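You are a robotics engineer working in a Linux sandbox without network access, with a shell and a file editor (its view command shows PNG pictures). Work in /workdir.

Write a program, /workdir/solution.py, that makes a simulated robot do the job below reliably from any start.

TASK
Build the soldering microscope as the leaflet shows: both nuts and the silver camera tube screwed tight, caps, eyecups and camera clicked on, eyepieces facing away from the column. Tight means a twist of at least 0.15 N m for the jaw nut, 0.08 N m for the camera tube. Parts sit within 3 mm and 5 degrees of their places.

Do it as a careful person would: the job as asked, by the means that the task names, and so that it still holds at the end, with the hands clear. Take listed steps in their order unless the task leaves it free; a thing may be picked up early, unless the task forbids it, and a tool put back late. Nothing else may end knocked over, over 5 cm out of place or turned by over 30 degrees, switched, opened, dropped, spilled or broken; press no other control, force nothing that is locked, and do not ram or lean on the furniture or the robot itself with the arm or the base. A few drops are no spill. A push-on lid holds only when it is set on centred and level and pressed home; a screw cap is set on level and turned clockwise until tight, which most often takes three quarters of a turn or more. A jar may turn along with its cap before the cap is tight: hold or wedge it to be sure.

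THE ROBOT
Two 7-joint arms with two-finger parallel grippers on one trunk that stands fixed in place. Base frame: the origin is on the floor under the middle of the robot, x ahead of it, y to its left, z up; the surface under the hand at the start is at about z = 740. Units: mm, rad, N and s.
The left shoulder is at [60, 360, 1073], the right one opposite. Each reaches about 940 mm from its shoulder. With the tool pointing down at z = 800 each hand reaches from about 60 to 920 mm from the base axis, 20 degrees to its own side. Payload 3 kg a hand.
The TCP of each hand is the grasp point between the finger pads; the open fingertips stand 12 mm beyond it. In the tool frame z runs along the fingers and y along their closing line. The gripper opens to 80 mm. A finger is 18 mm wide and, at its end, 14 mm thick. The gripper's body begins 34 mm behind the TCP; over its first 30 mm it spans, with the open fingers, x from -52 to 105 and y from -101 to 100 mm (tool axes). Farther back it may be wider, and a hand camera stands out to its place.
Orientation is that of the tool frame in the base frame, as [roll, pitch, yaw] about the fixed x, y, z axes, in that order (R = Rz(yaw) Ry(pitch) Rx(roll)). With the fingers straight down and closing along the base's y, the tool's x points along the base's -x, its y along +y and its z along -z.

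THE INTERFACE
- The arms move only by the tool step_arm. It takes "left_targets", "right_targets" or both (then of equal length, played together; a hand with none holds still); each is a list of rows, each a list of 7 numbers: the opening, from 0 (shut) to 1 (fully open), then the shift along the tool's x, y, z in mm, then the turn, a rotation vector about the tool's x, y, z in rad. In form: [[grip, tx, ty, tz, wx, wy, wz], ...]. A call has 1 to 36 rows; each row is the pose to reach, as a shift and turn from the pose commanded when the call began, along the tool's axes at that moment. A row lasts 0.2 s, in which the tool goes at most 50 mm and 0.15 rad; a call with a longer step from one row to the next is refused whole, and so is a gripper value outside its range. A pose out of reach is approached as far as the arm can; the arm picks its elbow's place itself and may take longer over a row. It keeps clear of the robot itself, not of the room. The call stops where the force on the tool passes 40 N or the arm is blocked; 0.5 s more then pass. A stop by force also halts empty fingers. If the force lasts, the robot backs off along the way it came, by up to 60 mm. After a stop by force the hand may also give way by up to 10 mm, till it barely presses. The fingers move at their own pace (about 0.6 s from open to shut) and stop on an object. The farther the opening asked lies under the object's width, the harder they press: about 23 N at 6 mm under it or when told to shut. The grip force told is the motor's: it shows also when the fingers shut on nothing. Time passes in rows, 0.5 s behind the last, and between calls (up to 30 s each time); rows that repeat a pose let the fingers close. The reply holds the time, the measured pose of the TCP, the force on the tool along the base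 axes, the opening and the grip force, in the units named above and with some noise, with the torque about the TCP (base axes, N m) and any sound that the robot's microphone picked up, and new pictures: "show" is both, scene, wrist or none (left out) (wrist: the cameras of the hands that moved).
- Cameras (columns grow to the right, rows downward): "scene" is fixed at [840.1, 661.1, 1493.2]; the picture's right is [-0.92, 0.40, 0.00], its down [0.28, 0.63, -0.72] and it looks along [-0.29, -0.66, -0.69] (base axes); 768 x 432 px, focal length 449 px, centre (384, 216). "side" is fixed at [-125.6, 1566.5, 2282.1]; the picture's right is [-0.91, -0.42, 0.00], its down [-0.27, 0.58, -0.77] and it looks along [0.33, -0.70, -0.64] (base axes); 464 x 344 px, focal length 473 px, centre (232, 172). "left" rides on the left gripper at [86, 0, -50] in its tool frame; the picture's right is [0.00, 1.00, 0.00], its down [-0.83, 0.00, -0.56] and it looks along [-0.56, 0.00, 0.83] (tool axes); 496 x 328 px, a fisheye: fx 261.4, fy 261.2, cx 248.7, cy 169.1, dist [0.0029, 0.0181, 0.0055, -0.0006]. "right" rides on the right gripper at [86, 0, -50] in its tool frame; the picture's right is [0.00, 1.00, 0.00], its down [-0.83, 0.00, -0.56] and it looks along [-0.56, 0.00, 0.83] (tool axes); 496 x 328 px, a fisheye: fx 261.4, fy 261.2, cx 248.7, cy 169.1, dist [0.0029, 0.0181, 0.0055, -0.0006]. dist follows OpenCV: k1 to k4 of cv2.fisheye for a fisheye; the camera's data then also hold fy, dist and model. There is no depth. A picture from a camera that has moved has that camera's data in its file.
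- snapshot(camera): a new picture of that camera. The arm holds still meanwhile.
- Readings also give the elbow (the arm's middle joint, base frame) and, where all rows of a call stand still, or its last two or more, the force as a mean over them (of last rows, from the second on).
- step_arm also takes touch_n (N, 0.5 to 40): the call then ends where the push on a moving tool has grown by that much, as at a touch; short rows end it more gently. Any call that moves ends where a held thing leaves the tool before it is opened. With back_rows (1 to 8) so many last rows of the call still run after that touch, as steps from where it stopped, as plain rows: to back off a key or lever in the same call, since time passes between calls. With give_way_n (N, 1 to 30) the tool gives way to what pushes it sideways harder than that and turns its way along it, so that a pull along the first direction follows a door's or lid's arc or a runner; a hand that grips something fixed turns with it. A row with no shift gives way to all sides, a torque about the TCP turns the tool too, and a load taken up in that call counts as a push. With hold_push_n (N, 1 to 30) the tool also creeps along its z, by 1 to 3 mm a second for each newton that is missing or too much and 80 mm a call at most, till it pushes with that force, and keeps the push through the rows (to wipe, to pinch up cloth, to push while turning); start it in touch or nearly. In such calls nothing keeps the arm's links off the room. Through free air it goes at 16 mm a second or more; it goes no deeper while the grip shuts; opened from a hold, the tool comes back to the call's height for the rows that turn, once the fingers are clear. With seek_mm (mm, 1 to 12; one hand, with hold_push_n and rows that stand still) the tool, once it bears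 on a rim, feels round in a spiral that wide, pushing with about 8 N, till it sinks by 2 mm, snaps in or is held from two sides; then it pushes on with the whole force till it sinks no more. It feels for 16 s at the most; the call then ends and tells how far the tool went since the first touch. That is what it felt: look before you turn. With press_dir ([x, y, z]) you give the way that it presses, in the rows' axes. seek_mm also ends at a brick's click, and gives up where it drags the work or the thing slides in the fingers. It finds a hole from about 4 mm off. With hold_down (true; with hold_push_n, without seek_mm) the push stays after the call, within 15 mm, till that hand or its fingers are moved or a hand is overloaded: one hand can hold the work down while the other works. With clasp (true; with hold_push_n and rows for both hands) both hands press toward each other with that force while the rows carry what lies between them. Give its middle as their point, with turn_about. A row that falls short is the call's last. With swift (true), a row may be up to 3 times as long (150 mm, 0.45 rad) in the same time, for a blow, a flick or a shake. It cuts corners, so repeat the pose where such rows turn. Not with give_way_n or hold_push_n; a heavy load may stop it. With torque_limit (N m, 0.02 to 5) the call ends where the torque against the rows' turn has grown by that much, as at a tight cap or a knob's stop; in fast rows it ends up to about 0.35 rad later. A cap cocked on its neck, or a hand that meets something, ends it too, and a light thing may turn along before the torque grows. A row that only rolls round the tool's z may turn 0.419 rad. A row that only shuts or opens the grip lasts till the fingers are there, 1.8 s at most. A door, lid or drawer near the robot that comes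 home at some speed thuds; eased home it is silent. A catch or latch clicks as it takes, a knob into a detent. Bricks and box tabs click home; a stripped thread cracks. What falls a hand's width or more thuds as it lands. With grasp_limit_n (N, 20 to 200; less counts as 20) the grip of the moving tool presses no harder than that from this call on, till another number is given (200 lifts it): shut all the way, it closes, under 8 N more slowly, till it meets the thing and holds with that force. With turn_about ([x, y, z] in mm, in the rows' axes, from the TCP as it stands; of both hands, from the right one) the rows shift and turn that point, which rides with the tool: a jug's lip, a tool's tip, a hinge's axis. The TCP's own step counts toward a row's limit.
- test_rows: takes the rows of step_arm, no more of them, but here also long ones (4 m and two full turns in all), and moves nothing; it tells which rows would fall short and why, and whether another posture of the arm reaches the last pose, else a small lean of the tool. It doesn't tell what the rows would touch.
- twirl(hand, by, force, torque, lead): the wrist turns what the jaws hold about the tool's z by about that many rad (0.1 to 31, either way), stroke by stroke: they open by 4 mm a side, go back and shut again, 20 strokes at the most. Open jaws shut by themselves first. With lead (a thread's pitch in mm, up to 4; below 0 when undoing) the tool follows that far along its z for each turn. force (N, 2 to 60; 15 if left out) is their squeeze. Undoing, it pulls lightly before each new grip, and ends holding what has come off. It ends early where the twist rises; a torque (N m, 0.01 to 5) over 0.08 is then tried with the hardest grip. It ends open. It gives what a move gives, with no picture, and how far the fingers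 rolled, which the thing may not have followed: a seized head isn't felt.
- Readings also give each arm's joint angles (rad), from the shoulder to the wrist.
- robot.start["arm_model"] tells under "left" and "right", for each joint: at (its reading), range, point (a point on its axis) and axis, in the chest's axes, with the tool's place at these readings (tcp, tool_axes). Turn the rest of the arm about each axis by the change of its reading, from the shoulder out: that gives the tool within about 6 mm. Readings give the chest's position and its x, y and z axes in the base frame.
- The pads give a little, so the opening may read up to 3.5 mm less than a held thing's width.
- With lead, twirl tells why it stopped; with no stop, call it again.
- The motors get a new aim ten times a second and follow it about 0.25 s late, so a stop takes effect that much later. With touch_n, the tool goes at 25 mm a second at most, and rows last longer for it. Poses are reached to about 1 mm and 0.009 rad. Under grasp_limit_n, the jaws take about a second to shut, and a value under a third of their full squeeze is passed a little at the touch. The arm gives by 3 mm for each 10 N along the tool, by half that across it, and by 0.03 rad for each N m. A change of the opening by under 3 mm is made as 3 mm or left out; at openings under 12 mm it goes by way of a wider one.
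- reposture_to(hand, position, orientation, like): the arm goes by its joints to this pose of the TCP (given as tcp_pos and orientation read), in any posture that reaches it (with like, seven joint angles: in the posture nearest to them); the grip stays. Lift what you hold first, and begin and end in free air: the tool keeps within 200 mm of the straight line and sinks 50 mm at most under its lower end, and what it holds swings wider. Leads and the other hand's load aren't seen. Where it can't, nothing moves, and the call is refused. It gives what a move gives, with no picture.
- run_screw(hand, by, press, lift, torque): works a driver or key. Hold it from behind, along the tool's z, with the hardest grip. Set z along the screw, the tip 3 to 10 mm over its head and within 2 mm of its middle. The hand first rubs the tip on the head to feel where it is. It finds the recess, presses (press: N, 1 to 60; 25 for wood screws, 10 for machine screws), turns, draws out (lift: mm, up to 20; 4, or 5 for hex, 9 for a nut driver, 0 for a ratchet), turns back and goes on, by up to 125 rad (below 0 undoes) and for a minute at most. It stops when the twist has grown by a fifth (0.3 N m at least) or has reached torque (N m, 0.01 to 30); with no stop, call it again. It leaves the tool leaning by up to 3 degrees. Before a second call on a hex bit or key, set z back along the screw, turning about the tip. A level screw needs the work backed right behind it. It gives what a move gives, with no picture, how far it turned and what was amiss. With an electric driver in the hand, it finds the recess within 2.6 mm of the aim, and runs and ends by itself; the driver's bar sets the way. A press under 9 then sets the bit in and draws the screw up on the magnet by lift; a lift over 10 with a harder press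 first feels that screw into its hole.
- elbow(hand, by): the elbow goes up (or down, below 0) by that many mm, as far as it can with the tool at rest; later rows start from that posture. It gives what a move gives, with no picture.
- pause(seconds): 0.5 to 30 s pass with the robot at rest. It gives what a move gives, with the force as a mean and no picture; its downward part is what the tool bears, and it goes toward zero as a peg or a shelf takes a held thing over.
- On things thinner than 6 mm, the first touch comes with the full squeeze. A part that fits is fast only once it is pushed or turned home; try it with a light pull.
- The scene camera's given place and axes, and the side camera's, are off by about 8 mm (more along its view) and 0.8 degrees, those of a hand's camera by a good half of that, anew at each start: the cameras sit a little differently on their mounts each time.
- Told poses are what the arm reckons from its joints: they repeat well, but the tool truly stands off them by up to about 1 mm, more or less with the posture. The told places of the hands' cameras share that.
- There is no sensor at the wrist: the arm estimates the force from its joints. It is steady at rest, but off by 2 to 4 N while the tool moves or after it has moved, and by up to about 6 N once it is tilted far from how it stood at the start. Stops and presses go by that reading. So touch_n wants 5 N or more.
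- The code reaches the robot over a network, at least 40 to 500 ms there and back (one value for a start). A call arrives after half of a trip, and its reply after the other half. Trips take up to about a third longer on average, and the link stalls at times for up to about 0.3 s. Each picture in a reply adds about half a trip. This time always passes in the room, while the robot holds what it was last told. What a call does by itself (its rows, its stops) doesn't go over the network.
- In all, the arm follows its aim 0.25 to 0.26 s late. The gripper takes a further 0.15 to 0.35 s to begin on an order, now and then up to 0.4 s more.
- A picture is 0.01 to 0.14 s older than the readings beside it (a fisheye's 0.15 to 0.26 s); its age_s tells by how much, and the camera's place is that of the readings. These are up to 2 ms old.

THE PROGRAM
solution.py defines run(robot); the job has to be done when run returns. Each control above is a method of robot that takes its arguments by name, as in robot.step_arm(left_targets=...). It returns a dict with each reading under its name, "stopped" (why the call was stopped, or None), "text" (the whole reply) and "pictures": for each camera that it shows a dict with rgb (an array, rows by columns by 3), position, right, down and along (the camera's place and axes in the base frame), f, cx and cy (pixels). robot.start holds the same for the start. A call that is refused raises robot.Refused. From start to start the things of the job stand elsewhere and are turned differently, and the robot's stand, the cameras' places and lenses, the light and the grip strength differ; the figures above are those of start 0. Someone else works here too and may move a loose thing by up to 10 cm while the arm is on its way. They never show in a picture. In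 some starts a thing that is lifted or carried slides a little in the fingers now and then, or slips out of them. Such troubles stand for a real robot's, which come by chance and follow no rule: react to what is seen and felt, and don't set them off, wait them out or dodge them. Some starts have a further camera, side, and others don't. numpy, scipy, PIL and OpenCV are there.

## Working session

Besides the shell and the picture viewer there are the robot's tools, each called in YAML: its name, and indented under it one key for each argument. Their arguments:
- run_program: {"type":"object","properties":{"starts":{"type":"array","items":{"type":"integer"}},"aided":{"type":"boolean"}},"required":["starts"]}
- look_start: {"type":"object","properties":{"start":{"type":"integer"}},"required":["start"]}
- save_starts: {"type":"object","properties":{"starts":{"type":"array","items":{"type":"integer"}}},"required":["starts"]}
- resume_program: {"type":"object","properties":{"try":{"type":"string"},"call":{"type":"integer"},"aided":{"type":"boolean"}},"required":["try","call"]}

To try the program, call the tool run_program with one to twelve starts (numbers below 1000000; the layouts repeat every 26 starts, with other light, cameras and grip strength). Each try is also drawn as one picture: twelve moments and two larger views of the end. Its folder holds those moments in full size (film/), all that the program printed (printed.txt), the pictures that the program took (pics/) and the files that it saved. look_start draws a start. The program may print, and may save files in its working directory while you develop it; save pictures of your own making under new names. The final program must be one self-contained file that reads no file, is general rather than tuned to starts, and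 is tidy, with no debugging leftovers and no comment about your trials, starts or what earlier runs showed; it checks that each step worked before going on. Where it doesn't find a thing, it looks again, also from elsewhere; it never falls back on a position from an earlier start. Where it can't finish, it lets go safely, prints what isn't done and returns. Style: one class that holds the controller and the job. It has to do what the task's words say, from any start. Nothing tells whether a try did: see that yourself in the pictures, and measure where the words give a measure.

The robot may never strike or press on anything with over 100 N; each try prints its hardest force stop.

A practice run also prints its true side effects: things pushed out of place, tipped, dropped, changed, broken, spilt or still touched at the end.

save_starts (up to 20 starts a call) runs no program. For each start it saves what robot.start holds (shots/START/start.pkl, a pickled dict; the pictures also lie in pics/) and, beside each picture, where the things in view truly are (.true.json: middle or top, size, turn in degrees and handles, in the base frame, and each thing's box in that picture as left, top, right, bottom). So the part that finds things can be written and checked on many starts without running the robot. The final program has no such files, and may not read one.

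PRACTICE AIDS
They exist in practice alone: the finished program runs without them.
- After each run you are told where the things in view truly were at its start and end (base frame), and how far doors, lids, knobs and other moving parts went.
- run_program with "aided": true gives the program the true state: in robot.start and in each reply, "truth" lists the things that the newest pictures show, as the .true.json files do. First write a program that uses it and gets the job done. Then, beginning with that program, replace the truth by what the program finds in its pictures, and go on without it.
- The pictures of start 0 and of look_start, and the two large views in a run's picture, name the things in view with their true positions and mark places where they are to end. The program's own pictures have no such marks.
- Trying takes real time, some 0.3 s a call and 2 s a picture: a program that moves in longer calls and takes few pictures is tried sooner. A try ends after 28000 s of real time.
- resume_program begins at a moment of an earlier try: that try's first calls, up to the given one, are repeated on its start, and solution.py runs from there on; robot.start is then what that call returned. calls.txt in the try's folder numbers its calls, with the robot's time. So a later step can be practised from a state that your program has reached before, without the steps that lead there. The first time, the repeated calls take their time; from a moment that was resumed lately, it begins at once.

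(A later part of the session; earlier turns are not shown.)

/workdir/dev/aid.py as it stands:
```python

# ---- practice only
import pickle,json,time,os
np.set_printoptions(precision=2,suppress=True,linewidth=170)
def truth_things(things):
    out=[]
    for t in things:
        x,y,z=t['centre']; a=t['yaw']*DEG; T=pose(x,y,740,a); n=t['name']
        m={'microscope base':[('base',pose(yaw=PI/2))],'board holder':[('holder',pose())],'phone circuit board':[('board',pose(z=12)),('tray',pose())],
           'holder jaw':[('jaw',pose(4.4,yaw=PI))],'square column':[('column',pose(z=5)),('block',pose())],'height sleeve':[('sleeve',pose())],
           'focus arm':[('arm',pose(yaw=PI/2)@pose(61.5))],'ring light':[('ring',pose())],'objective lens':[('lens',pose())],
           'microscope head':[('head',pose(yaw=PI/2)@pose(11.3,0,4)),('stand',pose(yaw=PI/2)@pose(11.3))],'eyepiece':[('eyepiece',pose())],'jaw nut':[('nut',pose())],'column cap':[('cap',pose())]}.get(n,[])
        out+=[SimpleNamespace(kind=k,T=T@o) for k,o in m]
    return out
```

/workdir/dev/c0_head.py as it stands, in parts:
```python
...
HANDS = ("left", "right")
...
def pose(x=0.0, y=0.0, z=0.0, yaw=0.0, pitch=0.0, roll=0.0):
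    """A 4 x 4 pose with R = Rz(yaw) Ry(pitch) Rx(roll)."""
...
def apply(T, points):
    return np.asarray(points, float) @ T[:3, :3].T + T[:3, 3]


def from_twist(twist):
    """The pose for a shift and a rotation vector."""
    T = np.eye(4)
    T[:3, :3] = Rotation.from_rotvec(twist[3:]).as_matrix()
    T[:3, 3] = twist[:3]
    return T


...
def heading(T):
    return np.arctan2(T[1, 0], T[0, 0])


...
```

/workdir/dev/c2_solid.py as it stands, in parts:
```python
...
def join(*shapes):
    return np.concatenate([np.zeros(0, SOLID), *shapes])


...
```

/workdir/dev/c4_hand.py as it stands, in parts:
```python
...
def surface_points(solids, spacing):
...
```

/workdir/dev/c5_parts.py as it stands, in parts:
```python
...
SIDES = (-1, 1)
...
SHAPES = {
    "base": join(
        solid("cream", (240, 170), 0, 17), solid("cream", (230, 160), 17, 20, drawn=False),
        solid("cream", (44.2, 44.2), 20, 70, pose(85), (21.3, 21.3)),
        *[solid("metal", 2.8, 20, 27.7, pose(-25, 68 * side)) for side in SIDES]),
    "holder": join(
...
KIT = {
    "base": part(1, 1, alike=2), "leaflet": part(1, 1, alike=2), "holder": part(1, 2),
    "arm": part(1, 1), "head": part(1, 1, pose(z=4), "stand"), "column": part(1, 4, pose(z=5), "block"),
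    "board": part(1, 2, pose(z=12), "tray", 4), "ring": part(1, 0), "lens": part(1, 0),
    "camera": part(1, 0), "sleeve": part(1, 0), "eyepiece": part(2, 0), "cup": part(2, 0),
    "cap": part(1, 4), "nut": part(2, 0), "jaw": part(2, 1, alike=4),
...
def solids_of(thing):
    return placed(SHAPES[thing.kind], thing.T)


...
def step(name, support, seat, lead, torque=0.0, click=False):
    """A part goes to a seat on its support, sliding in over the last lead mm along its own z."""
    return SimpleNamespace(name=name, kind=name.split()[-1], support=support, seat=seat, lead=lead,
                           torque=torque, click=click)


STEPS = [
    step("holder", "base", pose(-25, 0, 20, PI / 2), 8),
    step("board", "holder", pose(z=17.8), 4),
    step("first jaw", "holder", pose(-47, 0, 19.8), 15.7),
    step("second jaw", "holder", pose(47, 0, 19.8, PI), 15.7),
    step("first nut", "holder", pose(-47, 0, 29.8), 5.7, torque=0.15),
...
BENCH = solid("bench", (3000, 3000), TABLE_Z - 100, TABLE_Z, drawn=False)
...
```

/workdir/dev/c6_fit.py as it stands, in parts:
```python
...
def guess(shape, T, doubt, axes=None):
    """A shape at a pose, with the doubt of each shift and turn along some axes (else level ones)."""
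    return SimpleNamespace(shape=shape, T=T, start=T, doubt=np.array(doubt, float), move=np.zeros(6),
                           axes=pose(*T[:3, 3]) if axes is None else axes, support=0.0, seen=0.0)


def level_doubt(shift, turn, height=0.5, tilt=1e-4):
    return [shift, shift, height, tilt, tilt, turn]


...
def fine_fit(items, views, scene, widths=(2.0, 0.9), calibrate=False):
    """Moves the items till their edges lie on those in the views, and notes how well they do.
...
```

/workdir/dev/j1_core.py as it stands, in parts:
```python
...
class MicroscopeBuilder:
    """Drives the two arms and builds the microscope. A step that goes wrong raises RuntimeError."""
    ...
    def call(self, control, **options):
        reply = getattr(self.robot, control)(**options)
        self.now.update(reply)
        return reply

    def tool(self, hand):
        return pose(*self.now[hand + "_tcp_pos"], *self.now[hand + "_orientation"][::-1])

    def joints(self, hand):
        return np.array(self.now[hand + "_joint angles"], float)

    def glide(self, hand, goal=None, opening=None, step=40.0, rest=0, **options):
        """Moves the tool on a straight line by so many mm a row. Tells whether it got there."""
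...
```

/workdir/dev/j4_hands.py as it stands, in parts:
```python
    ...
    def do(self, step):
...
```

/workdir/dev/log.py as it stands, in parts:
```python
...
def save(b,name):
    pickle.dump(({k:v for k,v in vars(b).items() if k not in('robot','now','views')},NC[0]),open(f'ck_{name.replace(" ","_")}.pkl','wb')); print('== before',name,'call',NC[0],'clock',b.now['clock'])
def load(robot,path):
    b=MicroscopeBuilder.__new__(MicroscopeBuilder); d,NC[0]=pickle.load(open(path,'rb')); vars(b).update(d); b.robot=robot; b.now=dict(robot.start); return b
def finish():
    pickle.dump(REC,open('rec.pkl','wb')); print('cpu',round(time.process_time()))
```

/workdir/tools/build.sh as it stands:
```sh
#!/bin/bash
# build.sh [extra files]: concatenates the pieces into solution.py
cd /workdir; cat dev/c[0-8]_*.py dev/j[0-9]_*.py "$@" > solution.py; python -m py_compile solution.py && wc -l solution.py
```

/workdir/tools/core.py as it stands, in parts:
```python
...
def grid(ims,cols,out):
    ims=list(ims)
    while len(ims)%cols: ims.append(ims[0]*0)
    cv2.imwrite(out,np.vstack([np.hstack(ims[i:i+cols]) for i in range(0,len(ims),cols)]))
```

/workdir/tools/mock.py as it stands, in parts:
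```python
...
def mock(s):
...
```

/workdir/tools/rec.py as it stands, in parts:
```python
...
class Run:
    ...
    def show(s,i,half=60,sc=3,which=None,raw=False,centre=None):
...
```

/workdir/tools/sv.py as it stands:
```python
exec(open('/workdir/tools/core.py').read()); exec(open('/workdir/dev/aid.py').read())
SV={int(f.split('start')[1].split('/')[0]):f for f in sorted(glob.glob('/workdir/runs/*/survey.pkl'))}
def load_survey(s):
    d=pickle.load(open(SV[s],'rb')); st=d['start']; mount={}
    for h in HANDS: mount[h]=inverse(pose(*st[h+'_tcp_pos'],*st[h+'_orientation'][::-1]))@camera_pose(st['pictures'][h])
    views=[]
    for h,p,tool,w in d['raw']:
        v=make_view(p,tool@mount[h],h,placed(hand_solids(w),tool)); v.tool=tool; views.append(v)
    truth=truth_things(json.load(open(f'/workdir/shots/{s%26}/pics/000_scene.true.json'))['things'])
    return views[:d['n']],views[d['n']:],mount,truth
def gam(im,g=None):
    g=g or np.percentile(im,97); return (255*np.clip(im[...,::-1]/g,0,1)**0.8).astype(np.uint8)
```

```bash
cd /workdir; sed -n 9,32p runs/011_start0/printed.txt | cut -c1-260
```

```text
  [6] gauge nut sup 0.41 seen 235 move [ 0.08  0.   -0.05 -0.02 -0.03 -0.  ] err [0.36 0.21 0.29]
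  #152 step_ l ['touch_n'] p=[558.  -78.  809.4] F=[ 1.  -0.4 -0.1] Tz=-0.05 w=23.4 t=352.9 stopped in row 6 (left hand): touch
   left 5.7
  #153 twirl l ['by', 'force', 'torque', 'lead'] p=[557.8 -77.2 808.1] F=[ 1.6  0.  -0.5] Tz=-0.13 w=37.2 t=384.0 fingers rolled: 10.001 | strokes: 4
[332.9, 272.1, 1230.1]
right_tcp_pos: [399.9, -339.8, 1199.9]
right_orientation: [3.14, 0.005, 3.14]
right_wrist_force: [0.4, 0.0, -0.7]
right_mean force: [0.57, 0.15, -0.66]
right_ft_torque: [0.09, 0.04, -0.03]
right_grip_width: 43.8
right_finger_force: 0.1
right_joint angles: [0.024, -0.696, 0.024, 2.381, 0.017, 1.452, 0.042]
right_elbow: [-79.1, -361.0, 1368.0]
chest position: [0.1, -0.2, 1073.1]
chest axes: [[1.0, 0.0, 0.0], [0.0, 1.0, 0.0], [0.0, 0.0, 1.0]]
fingers rolled: 10.001
strokes: 4
  #154 twirl l ['by', 'force', 'torque', 'lead'] p=[557.9 -77.2 807.4] F=[ 0.7  0.  -0.3] Tz=-0.09 w=36.0 t=424.0 fingers rolled: 10.001 | strokes: 4
39.9, 280.9, 1221.0]
right_tcp_pos: [399.9, -339.8, 1199.9]
right_orientation: [3.14, 0.005, 3.14]
right_wrist_force: [0.8, -0.1, -0.7]
right_mean force: [0.99, -0.26, -0.66]
```

```bash
cd /workdir; grep -n twirl runs/011_start0/calls.txt; grep '#155' runs/011_start0/printed.txt; cat > dev/r1.py <<'EOF'
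def run(robot):
    b=load(robot,'/workdir/runs/011_start0/ck_first_nut.pkl'); hand='left'; b.aim[hand]=b.tool(hand); w=23.6
    r=b.call("twirl", hand=hand, by=10, force=20, torque=0.22, lead=1.0); b.aim[hand]=b.tool(hand)
    print([l for l in r['text'].split('\n') if 'allow' in l], b.joints(hand)[6])
    b.glide(hand,opening=w+8,rest=1); b.glide(hand,b.aim[hand]@pose(yaw=-0.3)); b.glide(hand,opening=0,rest=2)
    print(b.now['left_finger_force'])
    out=[]
    for k in range(14):
        r=b.call('step_arm',left_targets=[[0,0,0,0,0,0,0.05]]); out.append((r['left_ft_torque'][2],round(heading(b.tool(hand)),2),r['stopped'] or '',[l for l in r['text'].split('\n') if 'sound' in l.lower() or 'hear' in l]))
    print(out)
    b.aim[hand]=b.tool(hand); b.glide(hand,opening=w+10,rest=2); print(b.now['left_ft_torque'])
EOF
tools/build.sh dev/aid.py dev/log.py dev/r1.py
```

```text
153:153 384.0 s twirl
154:154 424.0 s twirl
155:155 472.8 s twirl
  #155 twirl l ['by', 'force', 'torque', 'lead'] p=[558.1 -76.8 806.2] F=[ 1.3 -0.9 -0.8] Tz=-0.04 w=36.9 t=472.8 fingers rolled: 10.001 | strokes: 5
1445 solution.py
```

resume_program:
  try: "011_start0"
  call: 155

```text
start 0: the program ran to its end; ended at 531 s after 19 calls; force stops 0; side effects: none; picture: runs/012_start0/film.png
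truly, at the start (base frame, mm): microscope base middle [581.0, -29.0, 775.0], turned -87.0 degrees; board holder middle [540.0, 263.0, 758.0], turned 55.0 degrees; phone circuit board middle [411.0, 151.0, 754.0], turned -99.0 degrees; holder jaw middle [541.0, 398.0, 745.0], turned 149.0 degrees; holder jaw middle [562.0, 145.0, 745.0], turned -2.0 degrees; square column middle [672.0, 153.0, 845.0], turned -84.0 degrees; height sleeve middle [376.0, -44.0, 775.0], turned -113.0 degrees; focus arm middle [817.0, 225.0, 769.0], turned 118.0 degrees; ring light middle [663.0, -347.0, 758.0], turned -34.0 degrees; objective lens middle [523.0, -427.0, 754.0], turned -87.0 degrees; microscope head middle [659.0, -211.0, 806.0], turned -75.0 degrees; eyepiece middle [780.0, 29.0, 763.0], turned -21.0 degrees; eyepiece middle [407.0, -263.0, 763.0], turned -179.0 degrees; jaw nut middle [565.0, -313.0, 747.0], turned 55.0 degrees; jaw nut middle [456.0, -268.0, 747.0], turned -110.0 degrees; column cap middle [493.0, 129.0, 748.0], turned 97.0 degrees
truly, at the end (base frame, mm): microscope base middle [581.0, -29.0, 775.0], turned -87.0 degrees; board holder middle [556.0, -30.0, 778.0], turned -87.0 degrees; phone circuit board middle [556.0, -30.0, 780.0], turned -87.0 degrees; holder jaw middle [558.0, -74.0, 785.0], turned -88.0 degrees; holder jaw middle [555.0, 13.0, 785.0], turned 93.0 degrees; square column middle [672.0, 153.0, 845.0], turned -84.0 degrees; height sleeve middle [376.0, -44.0, 775.0], turned -113.0 degrees; focus arm middle [817.0, 225.0, 769.0], turned 118.0 degrees; ring light middle [663.0, -347.0, 758.0], turned -34.0 degrees; objective lens middle [523.0, -427.0, 754.0], turned -87.0 degrees; microscope head middle [659.0, -211.0, 806.0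], turned -75.0 degrees; eyepiece middle [780.0, 29.0, 763.0], turned -21.0 degrees; eyepiece middle [407.0, -263.0, 763.0], turned -179.0 degrees; jaw nut middle [565.0, -313.0, 747.0], turned 55.0 degrees; jaw nut middle [558.0, -77.0, 797.0], turned -89.0 degrees; column cap middle [493.0, 129.0, 748.0], turned 97.0 degrees
  #138 twirl l ['by', 'force', 'torque', 'lead'] p=[558.1 -77.5 805.7] F=[ 1.9 -0.4 -0.7] Tz=0.05 w=36.0 t=509.3 fingers rolled: 6.894 | strokes: 5 | stopped: the twist at the wrist rose to the torque asked for
[] -0.799
23.2
[(0.28, np.float64(1.67), '', []), (0.14, np.float64(1.62), '', []), (0.19, np.float64(1.57), '', []), (0.08, np.float64(1.52), '', []), (0.21, np.float64(1.47), '', []), (0.28, np.float64(1.42), '', []), (0.39, np.float64(1.37), '', []), (0.41, np.float64(1.32), '', []), (0.31, np.float64(1.27), '', []), (0.28, np.float64(1.22), '', []), (0.14, np.float64(1.17), '', []), (0.19, np.float64(1.12), '', []), (0.21, np.float64(1.07), '', []), (0.18, np.float64(1.02), '', [])]
[-0.18, 0.09, 0.02]
```

```bash
cd /workdir
cat > /tmp/p2.py <<'EOF'
exec(open('/workdir/tools/sv.py').read())
o=[]
for s in range(26):
    tr=truth_things(json.load(open(f'/workdir/shots/{s}/pics/000_scene.true.json'))['things']); b=[t for t in tr if t.kind=='base'][0]
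    r=[]
    for k in ('column','head'):
        ts=[t for t in tr if t.kind==k]
        if not ts: r.append(None); continue
        P=surface_points(solids_of(ts[0]),5); P=P[P[:,2]>740+90]
        r.append(int(min(np.linalg.norm(P[:,:2]-apply(b.T,[-25,47*y,0])[:2],axis=1).min() for y in SIDES)))
    o.append((s,*r))
print(o)
EOF
python /tmp/p2.py
cat > dev/r1.py <<'EOF'
def screw(self,hand,step,plan):
    for k in range(3):
        r=self.call("twirl", hand=hand, by=25 if step.kind=='nut' else 6, force=20, torque=step.torque+0.07, lead=1.0)
        self.aim[hand] = self.tool(hand)
        if r['stopped']: break
MicroscopeBuilder.screw=screw
def run(robot):
    b=load(robot,'/workdir/runs/011_start0/ck_column.pkl')
    try:
        for st in STEPS[6:13]:
            save(b,st.name); b.do(st)
        save(b,STEPS[13].name)
    except Exception: traceback.print_exc(file=sys.stdout)
    finish()
EOF
tools/build.sh dev/aid.py dev/log.py dev/r1.py
```

```text
[(0, 166, 112), (1, 129, 78), (2, 204, 159), (3, 170, 77), (4, 194, 121), (5, 109, 132), (6, 243, 108), (7, 139, 138), (8, 130, 88), (9, 232, 126), (10, 151, 111), (11, 211, 112), (12, 183, 104), (13, 231, 172), (14, 147, 114), (15, 145, 160), (16, 206, 130), (17, 162, 108), (18, 133, 189), (19, 127, 116), (20, 121, 108), (21, 251, 114), (22, 216, 131), (23, 139, 97), (24, 118, 79), (25, 180, 101)]
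1448 solution.py
```

resume_program:
  try: "011_start0"
  call: 202

```text
start 0: the program ran to its end; ended at 862 s after 137 calls; force stops 0; side effects: none; picture: runs/013_start0/film.png
truly, at the start (base frame, mm): microscope base middle [581.0, -29.0, 775.0], turned -87.0 degrees; board holder middle [540.0, 263.0, 758.0], turned 55.0 degrees; phone circuit board middle [411.0, 151.0, 754.0], turned -99.0 degrees; holder jaw middle [541.0, 398.0, 745.0], turned 149.0 degrees; holder jaw middle [562.0, 145.0, 745.0], turned -2.0 degrees; square column middle [672.0, 153.0, 845.0], turned -84.0 degrees; height sleeve middle [376.0, -44.0, 775.0], turned -113.0 degrees; focus arm middle [817.0, 225.0, 769.0], turned 118.0 degrees; ring light middle [663.0, -347.0, 758.0], turned -34.0 degrees; objective lens middle [523.0, -427.0, 754.0], turned -87.0 degrees; microscope head middle [659.0, -211.0, 806.0], turned -75.0 degrees; eyepiece middle [780.0, 29.0, 763.0], turned -21.0 degrees; eyepiece middle [407.0, -263.0, 763.0], turned -179.0 degrees; jaw nut middle [565.0, -313.0, 747.0], turned 55.0 degrees; jaw nut middle [456.0, -268.0, 747.0], turned -110.0 degrees; column cap middle [493.0, 129.0, 748.0], turned 97.0 degrees
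truly, at the end (base frame, mm): microscope base middle [581.0, -29.0, 775.0], turned -87.0 degrees; board holder middle [556.0, -30.0, 778.0], turned -87.0 degrees; phone circuit board middle [556.0, -31.0, 780.0], turned -87.0 degrees; holder jaw middle [558.0, -73.0, 785.0], turned -88.0 degrees; holder jaw middle [553.0, 13.0, 785.0], turned 94.0 degrees; square column middle [665.0, -25.0, 860.0], turned -87.0 degrees; height sleeve middle [666.0, -26.0, 845.0], turned -170.0 degrees; focus arm middle [602.0, -28.0, 908.0], turned -87.0 degrees; ring light middle [555.0, -31.0, 886.0], turned 133.0 degrees; objective lens middle [555.0, -31.0, 901.0], turned -25.0 degrees; microscope head middle [543.0, -32.0, 956.0], turned -87.0 degrees; eyepiece middle [780.0, 29.0, 763.0], turned -21.0 degrees; eyepiece middle [407.0, -263.0, 763.0], turned -179.0 degrees; jaw nut middle [553.0, 17.0, 801.0], turned -173.0 degrees; jaw nut middle [558.0, -77.0, 798.0], turned -19.0 degrees; column cap middle [1014.0, -24.0, 748.0], turned -1.0 degrees
5 -0.01  0.18 -0.03 -0.07 -0.01] err [0.23 0.21 0.23]
  #296 step_ r ['touch_n'] p=[554.4 -31.3 909.1] F=[-0.1  0.   0.5] Tz=0.02 w=58.2 t=779.5 stopped in row 8 (right hand): touch
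   left -0.1
  [39] locate ring sup 0.41 seen 292 move [ 1.    0.26 -1.42  0.46 -0.86 -0.  ] err [0.36 0.31 0.46]
   off [ 1.12  0.22 -1.57  0.47 -0.8  -0.08]
== before lens call 299 clock 784.5
lens right 0 [ 0.   0.  31.8] 0.0 0.6
  [40] locate lens sup 0.56 seen 127 move [0.   0.45 0.21 0.   0.   0.  ] err [0.39 0.33 0.39]
  [41] locate lens sup 0.57 seen 322 move [0.24 0.24 0.13 0.   0.   0.  ] err [0.29 0.27 0.28]
  [42] gauge lens sup 0.43 seen 243 move [-0.33  0.17  0.13 -0.06 -0.55 -0.  ] err [0.3  0.24 0.3 ]
  [43] gauge lens sup 0.34 seen 495 move [ 0.68  0.06 -0.82 -0.28 -0.89 -0.01] err [0.28 0.22 0.29]
  [44] locate ring sup 0.56 seen 180 move [ 0.64  0.04  0.13  0.    0.05 -0.  ] err [0.47 0.34 0.55]
  [45] locate ring sup 0.45 seen 268 move [-0.02 -0.08  0.16 -0.09 -0.06 -0.  ] err [0.42 0.29 0.51]
  [46] gauge lens sup 0.35 seen 747 move [ 0.19 -0.01 -0.24 -0.5  -0.12 -0.02] err [0.23 0.21 0.24]
  #316 step_ r ['touch_n'] p=[553.9 -30.6 919.1] F=[ 1.6 -0.5  1. ] Tz=0.01 w=50.1 t=818.6 stopped in row 7 (right hand): touch
   left 3.4
  [47] locate lens sup 0.57 seen 319 move [ 0.78  0.14 -1.33  0.13  0.27 -0.  ] err [0.38 0.31 0.34]
   off [ 0.07 -0.25  2.03 -0.17  0.44  0.38]
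== before head call 319 clock 823.3
head right 0 [ 8.  0. 85.] 0.1 0.1
  [48] locate head sup 0.39 seen 443 move [ 0.08  0.04  0.36 -0.    0.    0.11] err [0.3  0.31 0.29]
  [49] locate head sup 0.37 seen 1042 move [-0.02  0.06  0.16 -0.    0.   -0.06] err [0.25 0.26 0.24]
  [50] gauge head sup 0.32 seen 630 move [ 0.05  0.18  0.11  0.25  0.08 -0.02] err [0.27 0.24 0.27]
  [51] gauge head sup 0.32 seen 1334 move [-0.02  0.08  0.01 -0.08 -0.18 -0.05] err [0.24 0.22 0.25]
  [52] locate lens sup 0.60 seen 95 move [-0.67 -0.69  0.35  0.03  0.1   0.  ] err [0.5  0.5  0.71]
  [53] locate lens sup 0.59 seen 151 move [-0.2  -0.1  -0.08 -0.09  0.13  0.  ] err [0.43 0.43 0.64]
  [54] gauge head sup 0.32 seen 2005 move [-0.    0.03  0.   -0.02  0.   -0.01] err [0.21 0.21 0.22]
  #336 step_ r ['touch_n'] p=[561.2 -31.7 979.7] F=[ 1.4  0.1 -2.6] Tz=-0.02 w=54.0 t=857.3 stopped in row 8 (right hand): touch
   left 0.2
  [55] locate head sup 0.30 seen 941 move [ 0.11 -0.46 -0.67 -0.24 -0.17 -0.14] err [0.3  0.33 0.26]
   off [-0.19 -1.88 -0.42 -0.57 -0.09 -0.27]
== before tube call 339 clock 862.1
cpu 16
```

```bash
cd /workdir; grep -v '^  \[' runs/013_start0/printed.txt | head -24 | cut -c1-230; grep -A14 '^cap' runs/013_start0/printed.txt | grep '\[.*sup' | cut -c1-150
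```

```text
== before column call 202 clock 572.5
column left 0 [  0.   0. 183.] 0.0 0.1
  #218 step_ l ['touch_n'] p=[665.8 -25.3 942.1] F=[ 1.6 -0.8  0.5] Tz=-0.02 w=19.8 t=606.0 stopped in row 8 (left hand): touch
   left 0.8
   off [ 0.26 -0.27  1.19  0.04 -0.23  0.05]
== before sleeve call 221 clock 611.2
sleeve left 70 [ 0.  0. 58.] 0.4 2.0
  #237 step_ l ['touch_n'] p=[666.3 -25.8 869.5] F=[ 0.1 -0.1 -1.8] Tz=0.36 w=36.0 t=652.1 stopped in row 8 (left hand): touch
   left 3.0
   off [-0.02  0.61  2.8  -0.01  0.12  0.14]
== before arm call 240 clock 657.5
arm left 0 [ 0.  0. 53.] 0.1 1.5
  #256 step_ l ['touch_n'] p=[667.1 -25.2 933.4] F=[ 0.3 -1.  -3.1] Tz=0.08 w=39.9 t=695.4 stopped in row 8 (left hand): touch
   left 1.6
   off [-1.6  -0.39  0.86 -0.01 -0.22 -0.33]
== before cap call 259 clock 700.6
cap left 0 [ 0.   0.  13.8] 0.9 0.0
  #274 step_ l ['touch_n'] p=[666.1 -25.4 973.7] F=[ 0.2  0.1 -0.1] Tz=-0.05 w=27.6 t=731.5 stopped in row 6 (left hand): touch
   left 11.5
  #275 step_ l ['hold_push_n', 'press_dir'] p=[667.8 -26.  966.3] F=[ 2.1  1.2 21.1] Tz=0.1 w=27.9 t=734.5 
   off [ 2.04 -1.06  4.13 -0.2  -0.52 -0.02]
== before ring call 278 clock 739.9
ring right 15 [ 0.   0.  41.3] 0.1 1.1
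  #296 step_ r ['touch_n'] p=[554.4 -31.3 909.1] F=[-0.1  0.   0.5] Tz=0.02 w=58.2 t=779.5 stopped in row 8 (right hand): touch
  [24] locate cap sup 0.75 seen 56 move [-0.91  0.39  0.22 -0.   -0.    0.28] err [0.51 0.33 0.52]
  [25] locate cap sup 0.78 seen 130 move [-0.01 -0.11  0.01 -0.   -0.    0.13] err [0.37 0.27 0.35]
  [26] gauge cap sup 0.54 seen 92 move [-0.15 -0.06 -0.33  0.    1.64 -0.1 ] err [0.37 0.25 0.33]
  [27] gauge cap sup 0.60 seen 194 move [ 0.01  0.01 -0.11  0.01  0.37 -0.1 ] err [0.32 0.22 0.3 ]
  [28] locate column sup 0.27 seen 41 move [-0.64 -0.07  0.18  0.01 -0.4  -0.1 ] err [1.68 1.64 0.76]
  [29] locate column sup 0.29 seen 56 move [ 0.22  0.01  0.62 -0.01  0.65 -0.06] err [0.95 0.94 0.71]
  [30] gauge cap sup 0.58 seen 291 move [ 0.08  0.02 -0.06 -0.02  0.05 -0.17] err [0.26 0.21 0.24]
  [31] locate cap sup 0.05 seen 160 move [ 1.38 -2.47  0.33  0.08  0.07  0.34] err [0.91 0.41 0.69]
```

View /workdir/runs/013_start0/film.png

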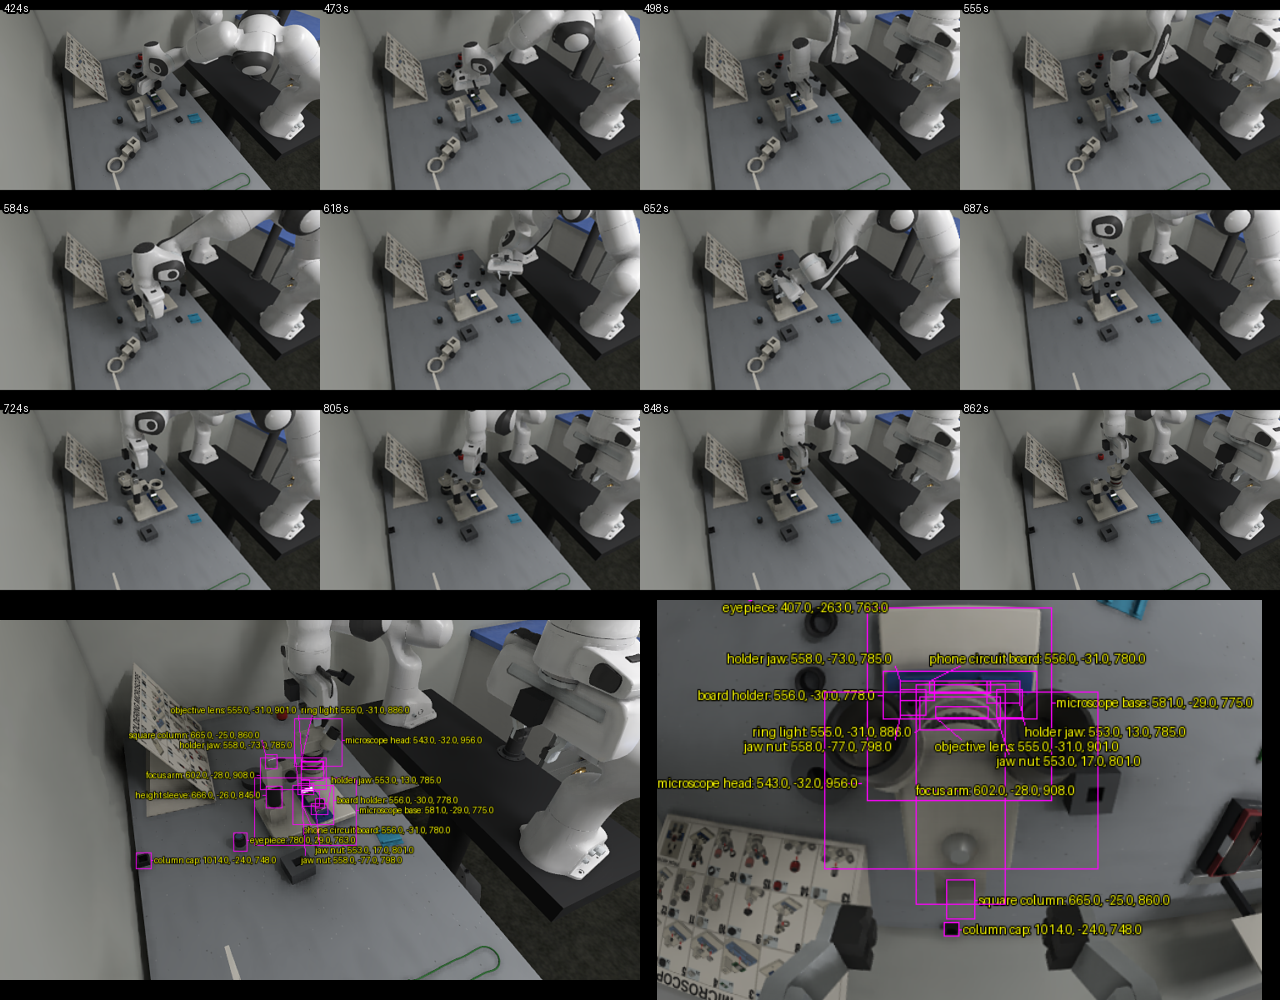

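```bash
cd /workdir; cat > /tmp/v.py <<'EOF'
exec(open('/workdir/tools/rec.py').read())
r=Run('013'); grid(r.show(29,45,3,None,True,[0,0,195])+r.show(12,45,3,[0,1,2],True,[0,0,195]),6,'/tmp/o.png')
for i in (4,5,7,12,13,20,21,28,29): print(i,r.R[i]['kind'],r.R[i]['who'],round(r.R[i]['support'],2),r.R[i]['T'][:3,3],apply(r.R[i]['T'],[0,0,200]))
EOF
python /tmp/v.py
```

```text
4 base locate 0.65 [580.77 -29.24 738.26] [580.77 -29.23 938.26]
5 base locate 0.64 [580.91 -29.35 737.67] [580.91 -29.35 937.67]
7 column locate 0.34 [666.06 -25.03 758.85] [665.26 -25.2  958.85]
12 column locate 0.48 [666.3  -24.9  758.89] [666.04 -24.77 958.89]
13 column locate 0.4 [666.27 -24.93 758.77] [665.84 -25.01 958.76]
20 column locate 0.0 [666.27 -24.93 758.77] [665.84 -25.01 958.76]
21 column locate 0.0 [666.27 -24.93 758.77] [665.84 -25.01 958.76]
28 column locate 0.27 [665.63 -25.04 758.95] [663.8  -25.23 958.94]
29 column locate 0.29 [665.84 -25.02 759.57] [666.3  -25.06 959.57]
```

View /tmp/o.png

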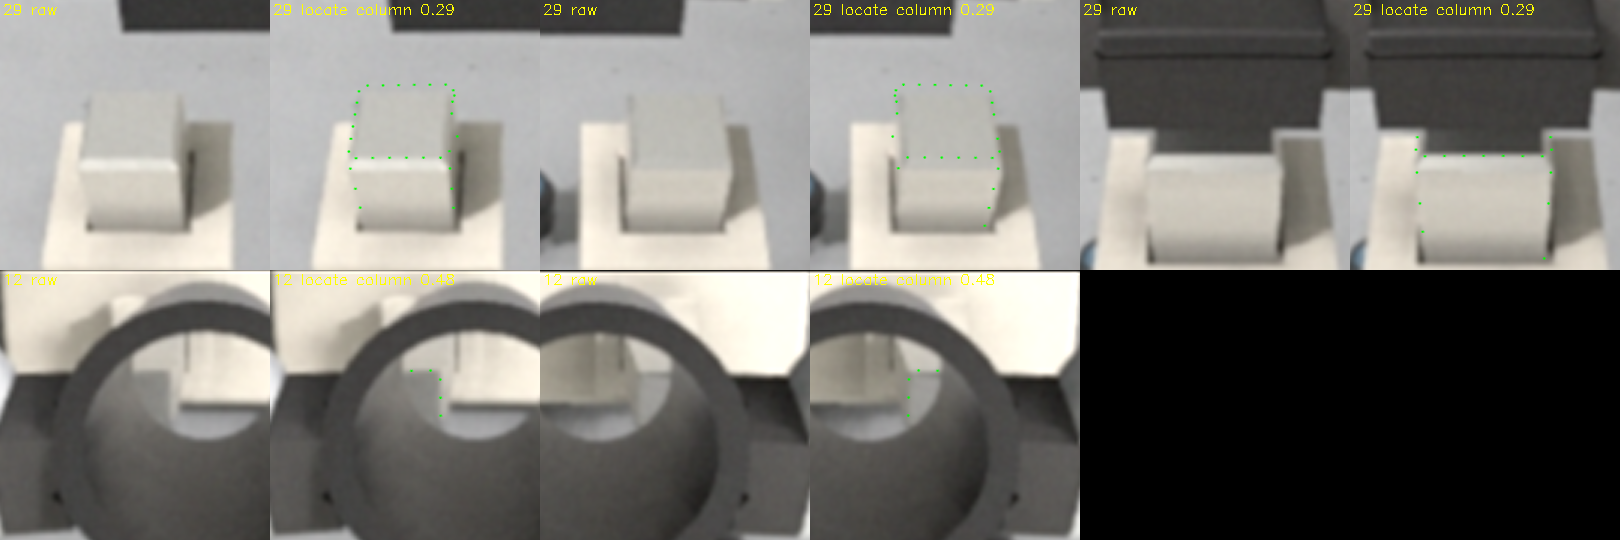

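```bash
cd /workdir; cat > /tmp/c1.py <<'EOF'
exec(open('/workdir/tools/sv.py').read())
for s in map(int,sys.argv[1:]):
    V,C,m,tr=load_survey(s); F,b,me=pickle.load(open(f'/tmp/det{s}.pkl','rb'))
    F=[f for f in F if f.kind in('holder','arm','lens','ring','board','sleeve','camera')]
    for h in HANDS:
        vs=[v for v in V+C if v.hand==h]
        for v in vs: v.T=v.T@from_twist(me[h]); v.f0=v.focal.copy()
        out=[]
        for sc in (0.98,0.99,1,1.01,1.02):
            for v in vs: v.focal=v.f0*sc
            it=guess(SHAPES['base'],b.T,level_doubt(2,0.01,0.7)); e=fine_fit([it],vs,BENCH,(3,1.5,0.8,0.6),True)[h]
            out.append(f'{it.support:.3f}({e[2]+me[h][2]:.1f})')
            if sc==1: e1=e; z=it.T[2,3]
        for v in vs: v.focal=v.f0
        its=[guess(SHAPES['base'],b.T,level_doubt(2,0.01,0.7))]+[guess(f.shape,f.T,level_doubt(2,0.02 if KIT[f.kind].turns else 1e-4,0.3)) for f in F]
        e2=fine_fit(its,vs,BENCH,(3,1.5,0.8),True)[h]
        print(s,h[0],' '.join(out),'| d',e1*[1,1,1,57,57,57],round(z,1),'all',(e2-e1)*[1,1,1,57,57,57],flush=True)
EOF
export OMP_NUM_THREADS=1 OPENBLAS_NUM_THREADS=1; (python /tmp/c1.py 0 1 5 > /tmp/a.txt 2>&1 &  python /tmp/c1.py 15 22 9 > /tmp/b.txt 2>&1; wait); cat /tmp/a.txt /tmp/b.txt
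```

```text
0 l 0.422(-3.1) 0.501(-5.4) 0.523(-7.9) 0.469(-10.5) 0.388(-13.3) | d [ 0.13  0.03 -0.1  -0.    0.01 -0.05] 739.6 all [ 0.34  0.25  0.04 -0.01 -0.05  0.03]
0 r 0.430(-2.0) 0.466(-3.5) 0.499(-6.6) 0.478(-9.1) 0.429(-11.8) | d [-0.03 -0.18  0.18  0.01 -0.02  0.03] 739.3 all [ 0.01  0.18 -0.3   0.02  0.    0.  ]
1 l 0.420(6.4) 0.494(3.9) 0.512(1.2) 0.467(-1.5) 0.411(-4.5) | d [-0.05  0.12 -0.26  0.01 -0.01 -0.01] 739.4 all [-0.    0.11  0.04 -0.01  0.01 -0.01]
1 r 0.387(0.8) 0.456(-1.0) 0.494(-3.4) 0.467(-5.7) 0.384(-8.2) | d [ 0.03 -0.04  0.08 -0.01 -0.    0.03] 739.1 all [ 0.11  0.45 -0.61  0.04  0.   -0.04]
5 l 0.447(4.2) 0.516(2.4) 0.530(-0.1) 0.481(-2.7) 0.418(-5.7) | d [-0.02  0.21 -0.38 -0.   -0.   -0.05] 739.6 all [ 0.32  0.06  0.21 -0.03 -0.03  0.01]
5 r 0.491(-5.8) 0.552(-8.4) 0.565(-11.4) 0.525(-14.2) 0.458(-18.7) | d [ 0.35 -0.63  0.54  0.   -0.05  0.02] 738.3 all [-0.09  0.69 -0.63  0.04  0.03 -0.03]
15 l 0.430(-10.5) 0.495(-13.2) 0.517(-16.0) 0.483(-18.5) 0.403(-21.1) | d [ 0.01  0.11 -0.27 -0.01  0.01 -0.02] 740.2 all [ 0.48 -0.1   0.34 -0.03 -0.06 -0.04]
15 r 0.403(2.7) 0.469(0.7) 0.510(-1.8) 0.484(-4.0) 0.417(-6.1) | d [-0.18  0.39 -0.45  0.05  0.06 -0.  ] 740.4 all [ 0.04  0.28 -0.01  0.02  0.02 -0.03]
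22 l 0.447(-13.7) 0.508(-16.1) 0.530(-19.1) 0.493(-21.6) 0.427(-24.1) | d [ 0.24 -0.18 -0.04 -0.02  0.02 -0.05] 740.1 all [ 0.26 -0.16  0.3  -0.04 -0.06 -0.  ]
22 r 0.429(16.7) 0.499(14.2) 0.543(12.3) 0.500(10.4) 0.430(8.5) | d [-0.47 -0.02 -0.1  -0.02  0.04  0.06] 740.4 all [ 0.05  0.07 -0.09 -0.02  0.04 -0.  ]
9 l 0.414(13.3) 0.494(11.3) 0.499(9.2) 0.444(6.9) 0.364(4.5) | d [-0.22  0.31 -0.29  0.03  0.    0.03] 740.5 all [ 0.07 -0.39  0.35 -0.05 -0.   -0.01]
9 r 0.427(9.3) 0.482(7.3) 0.529(4.9) 0.500(2.6) 0.429(0.6) | d [ 0.15  0.27 -0.2   0.03  0.03 -0.02] 740.4 all [ 0.11 -0.24  0.23 -0.03 -0.01  0.  ]
```

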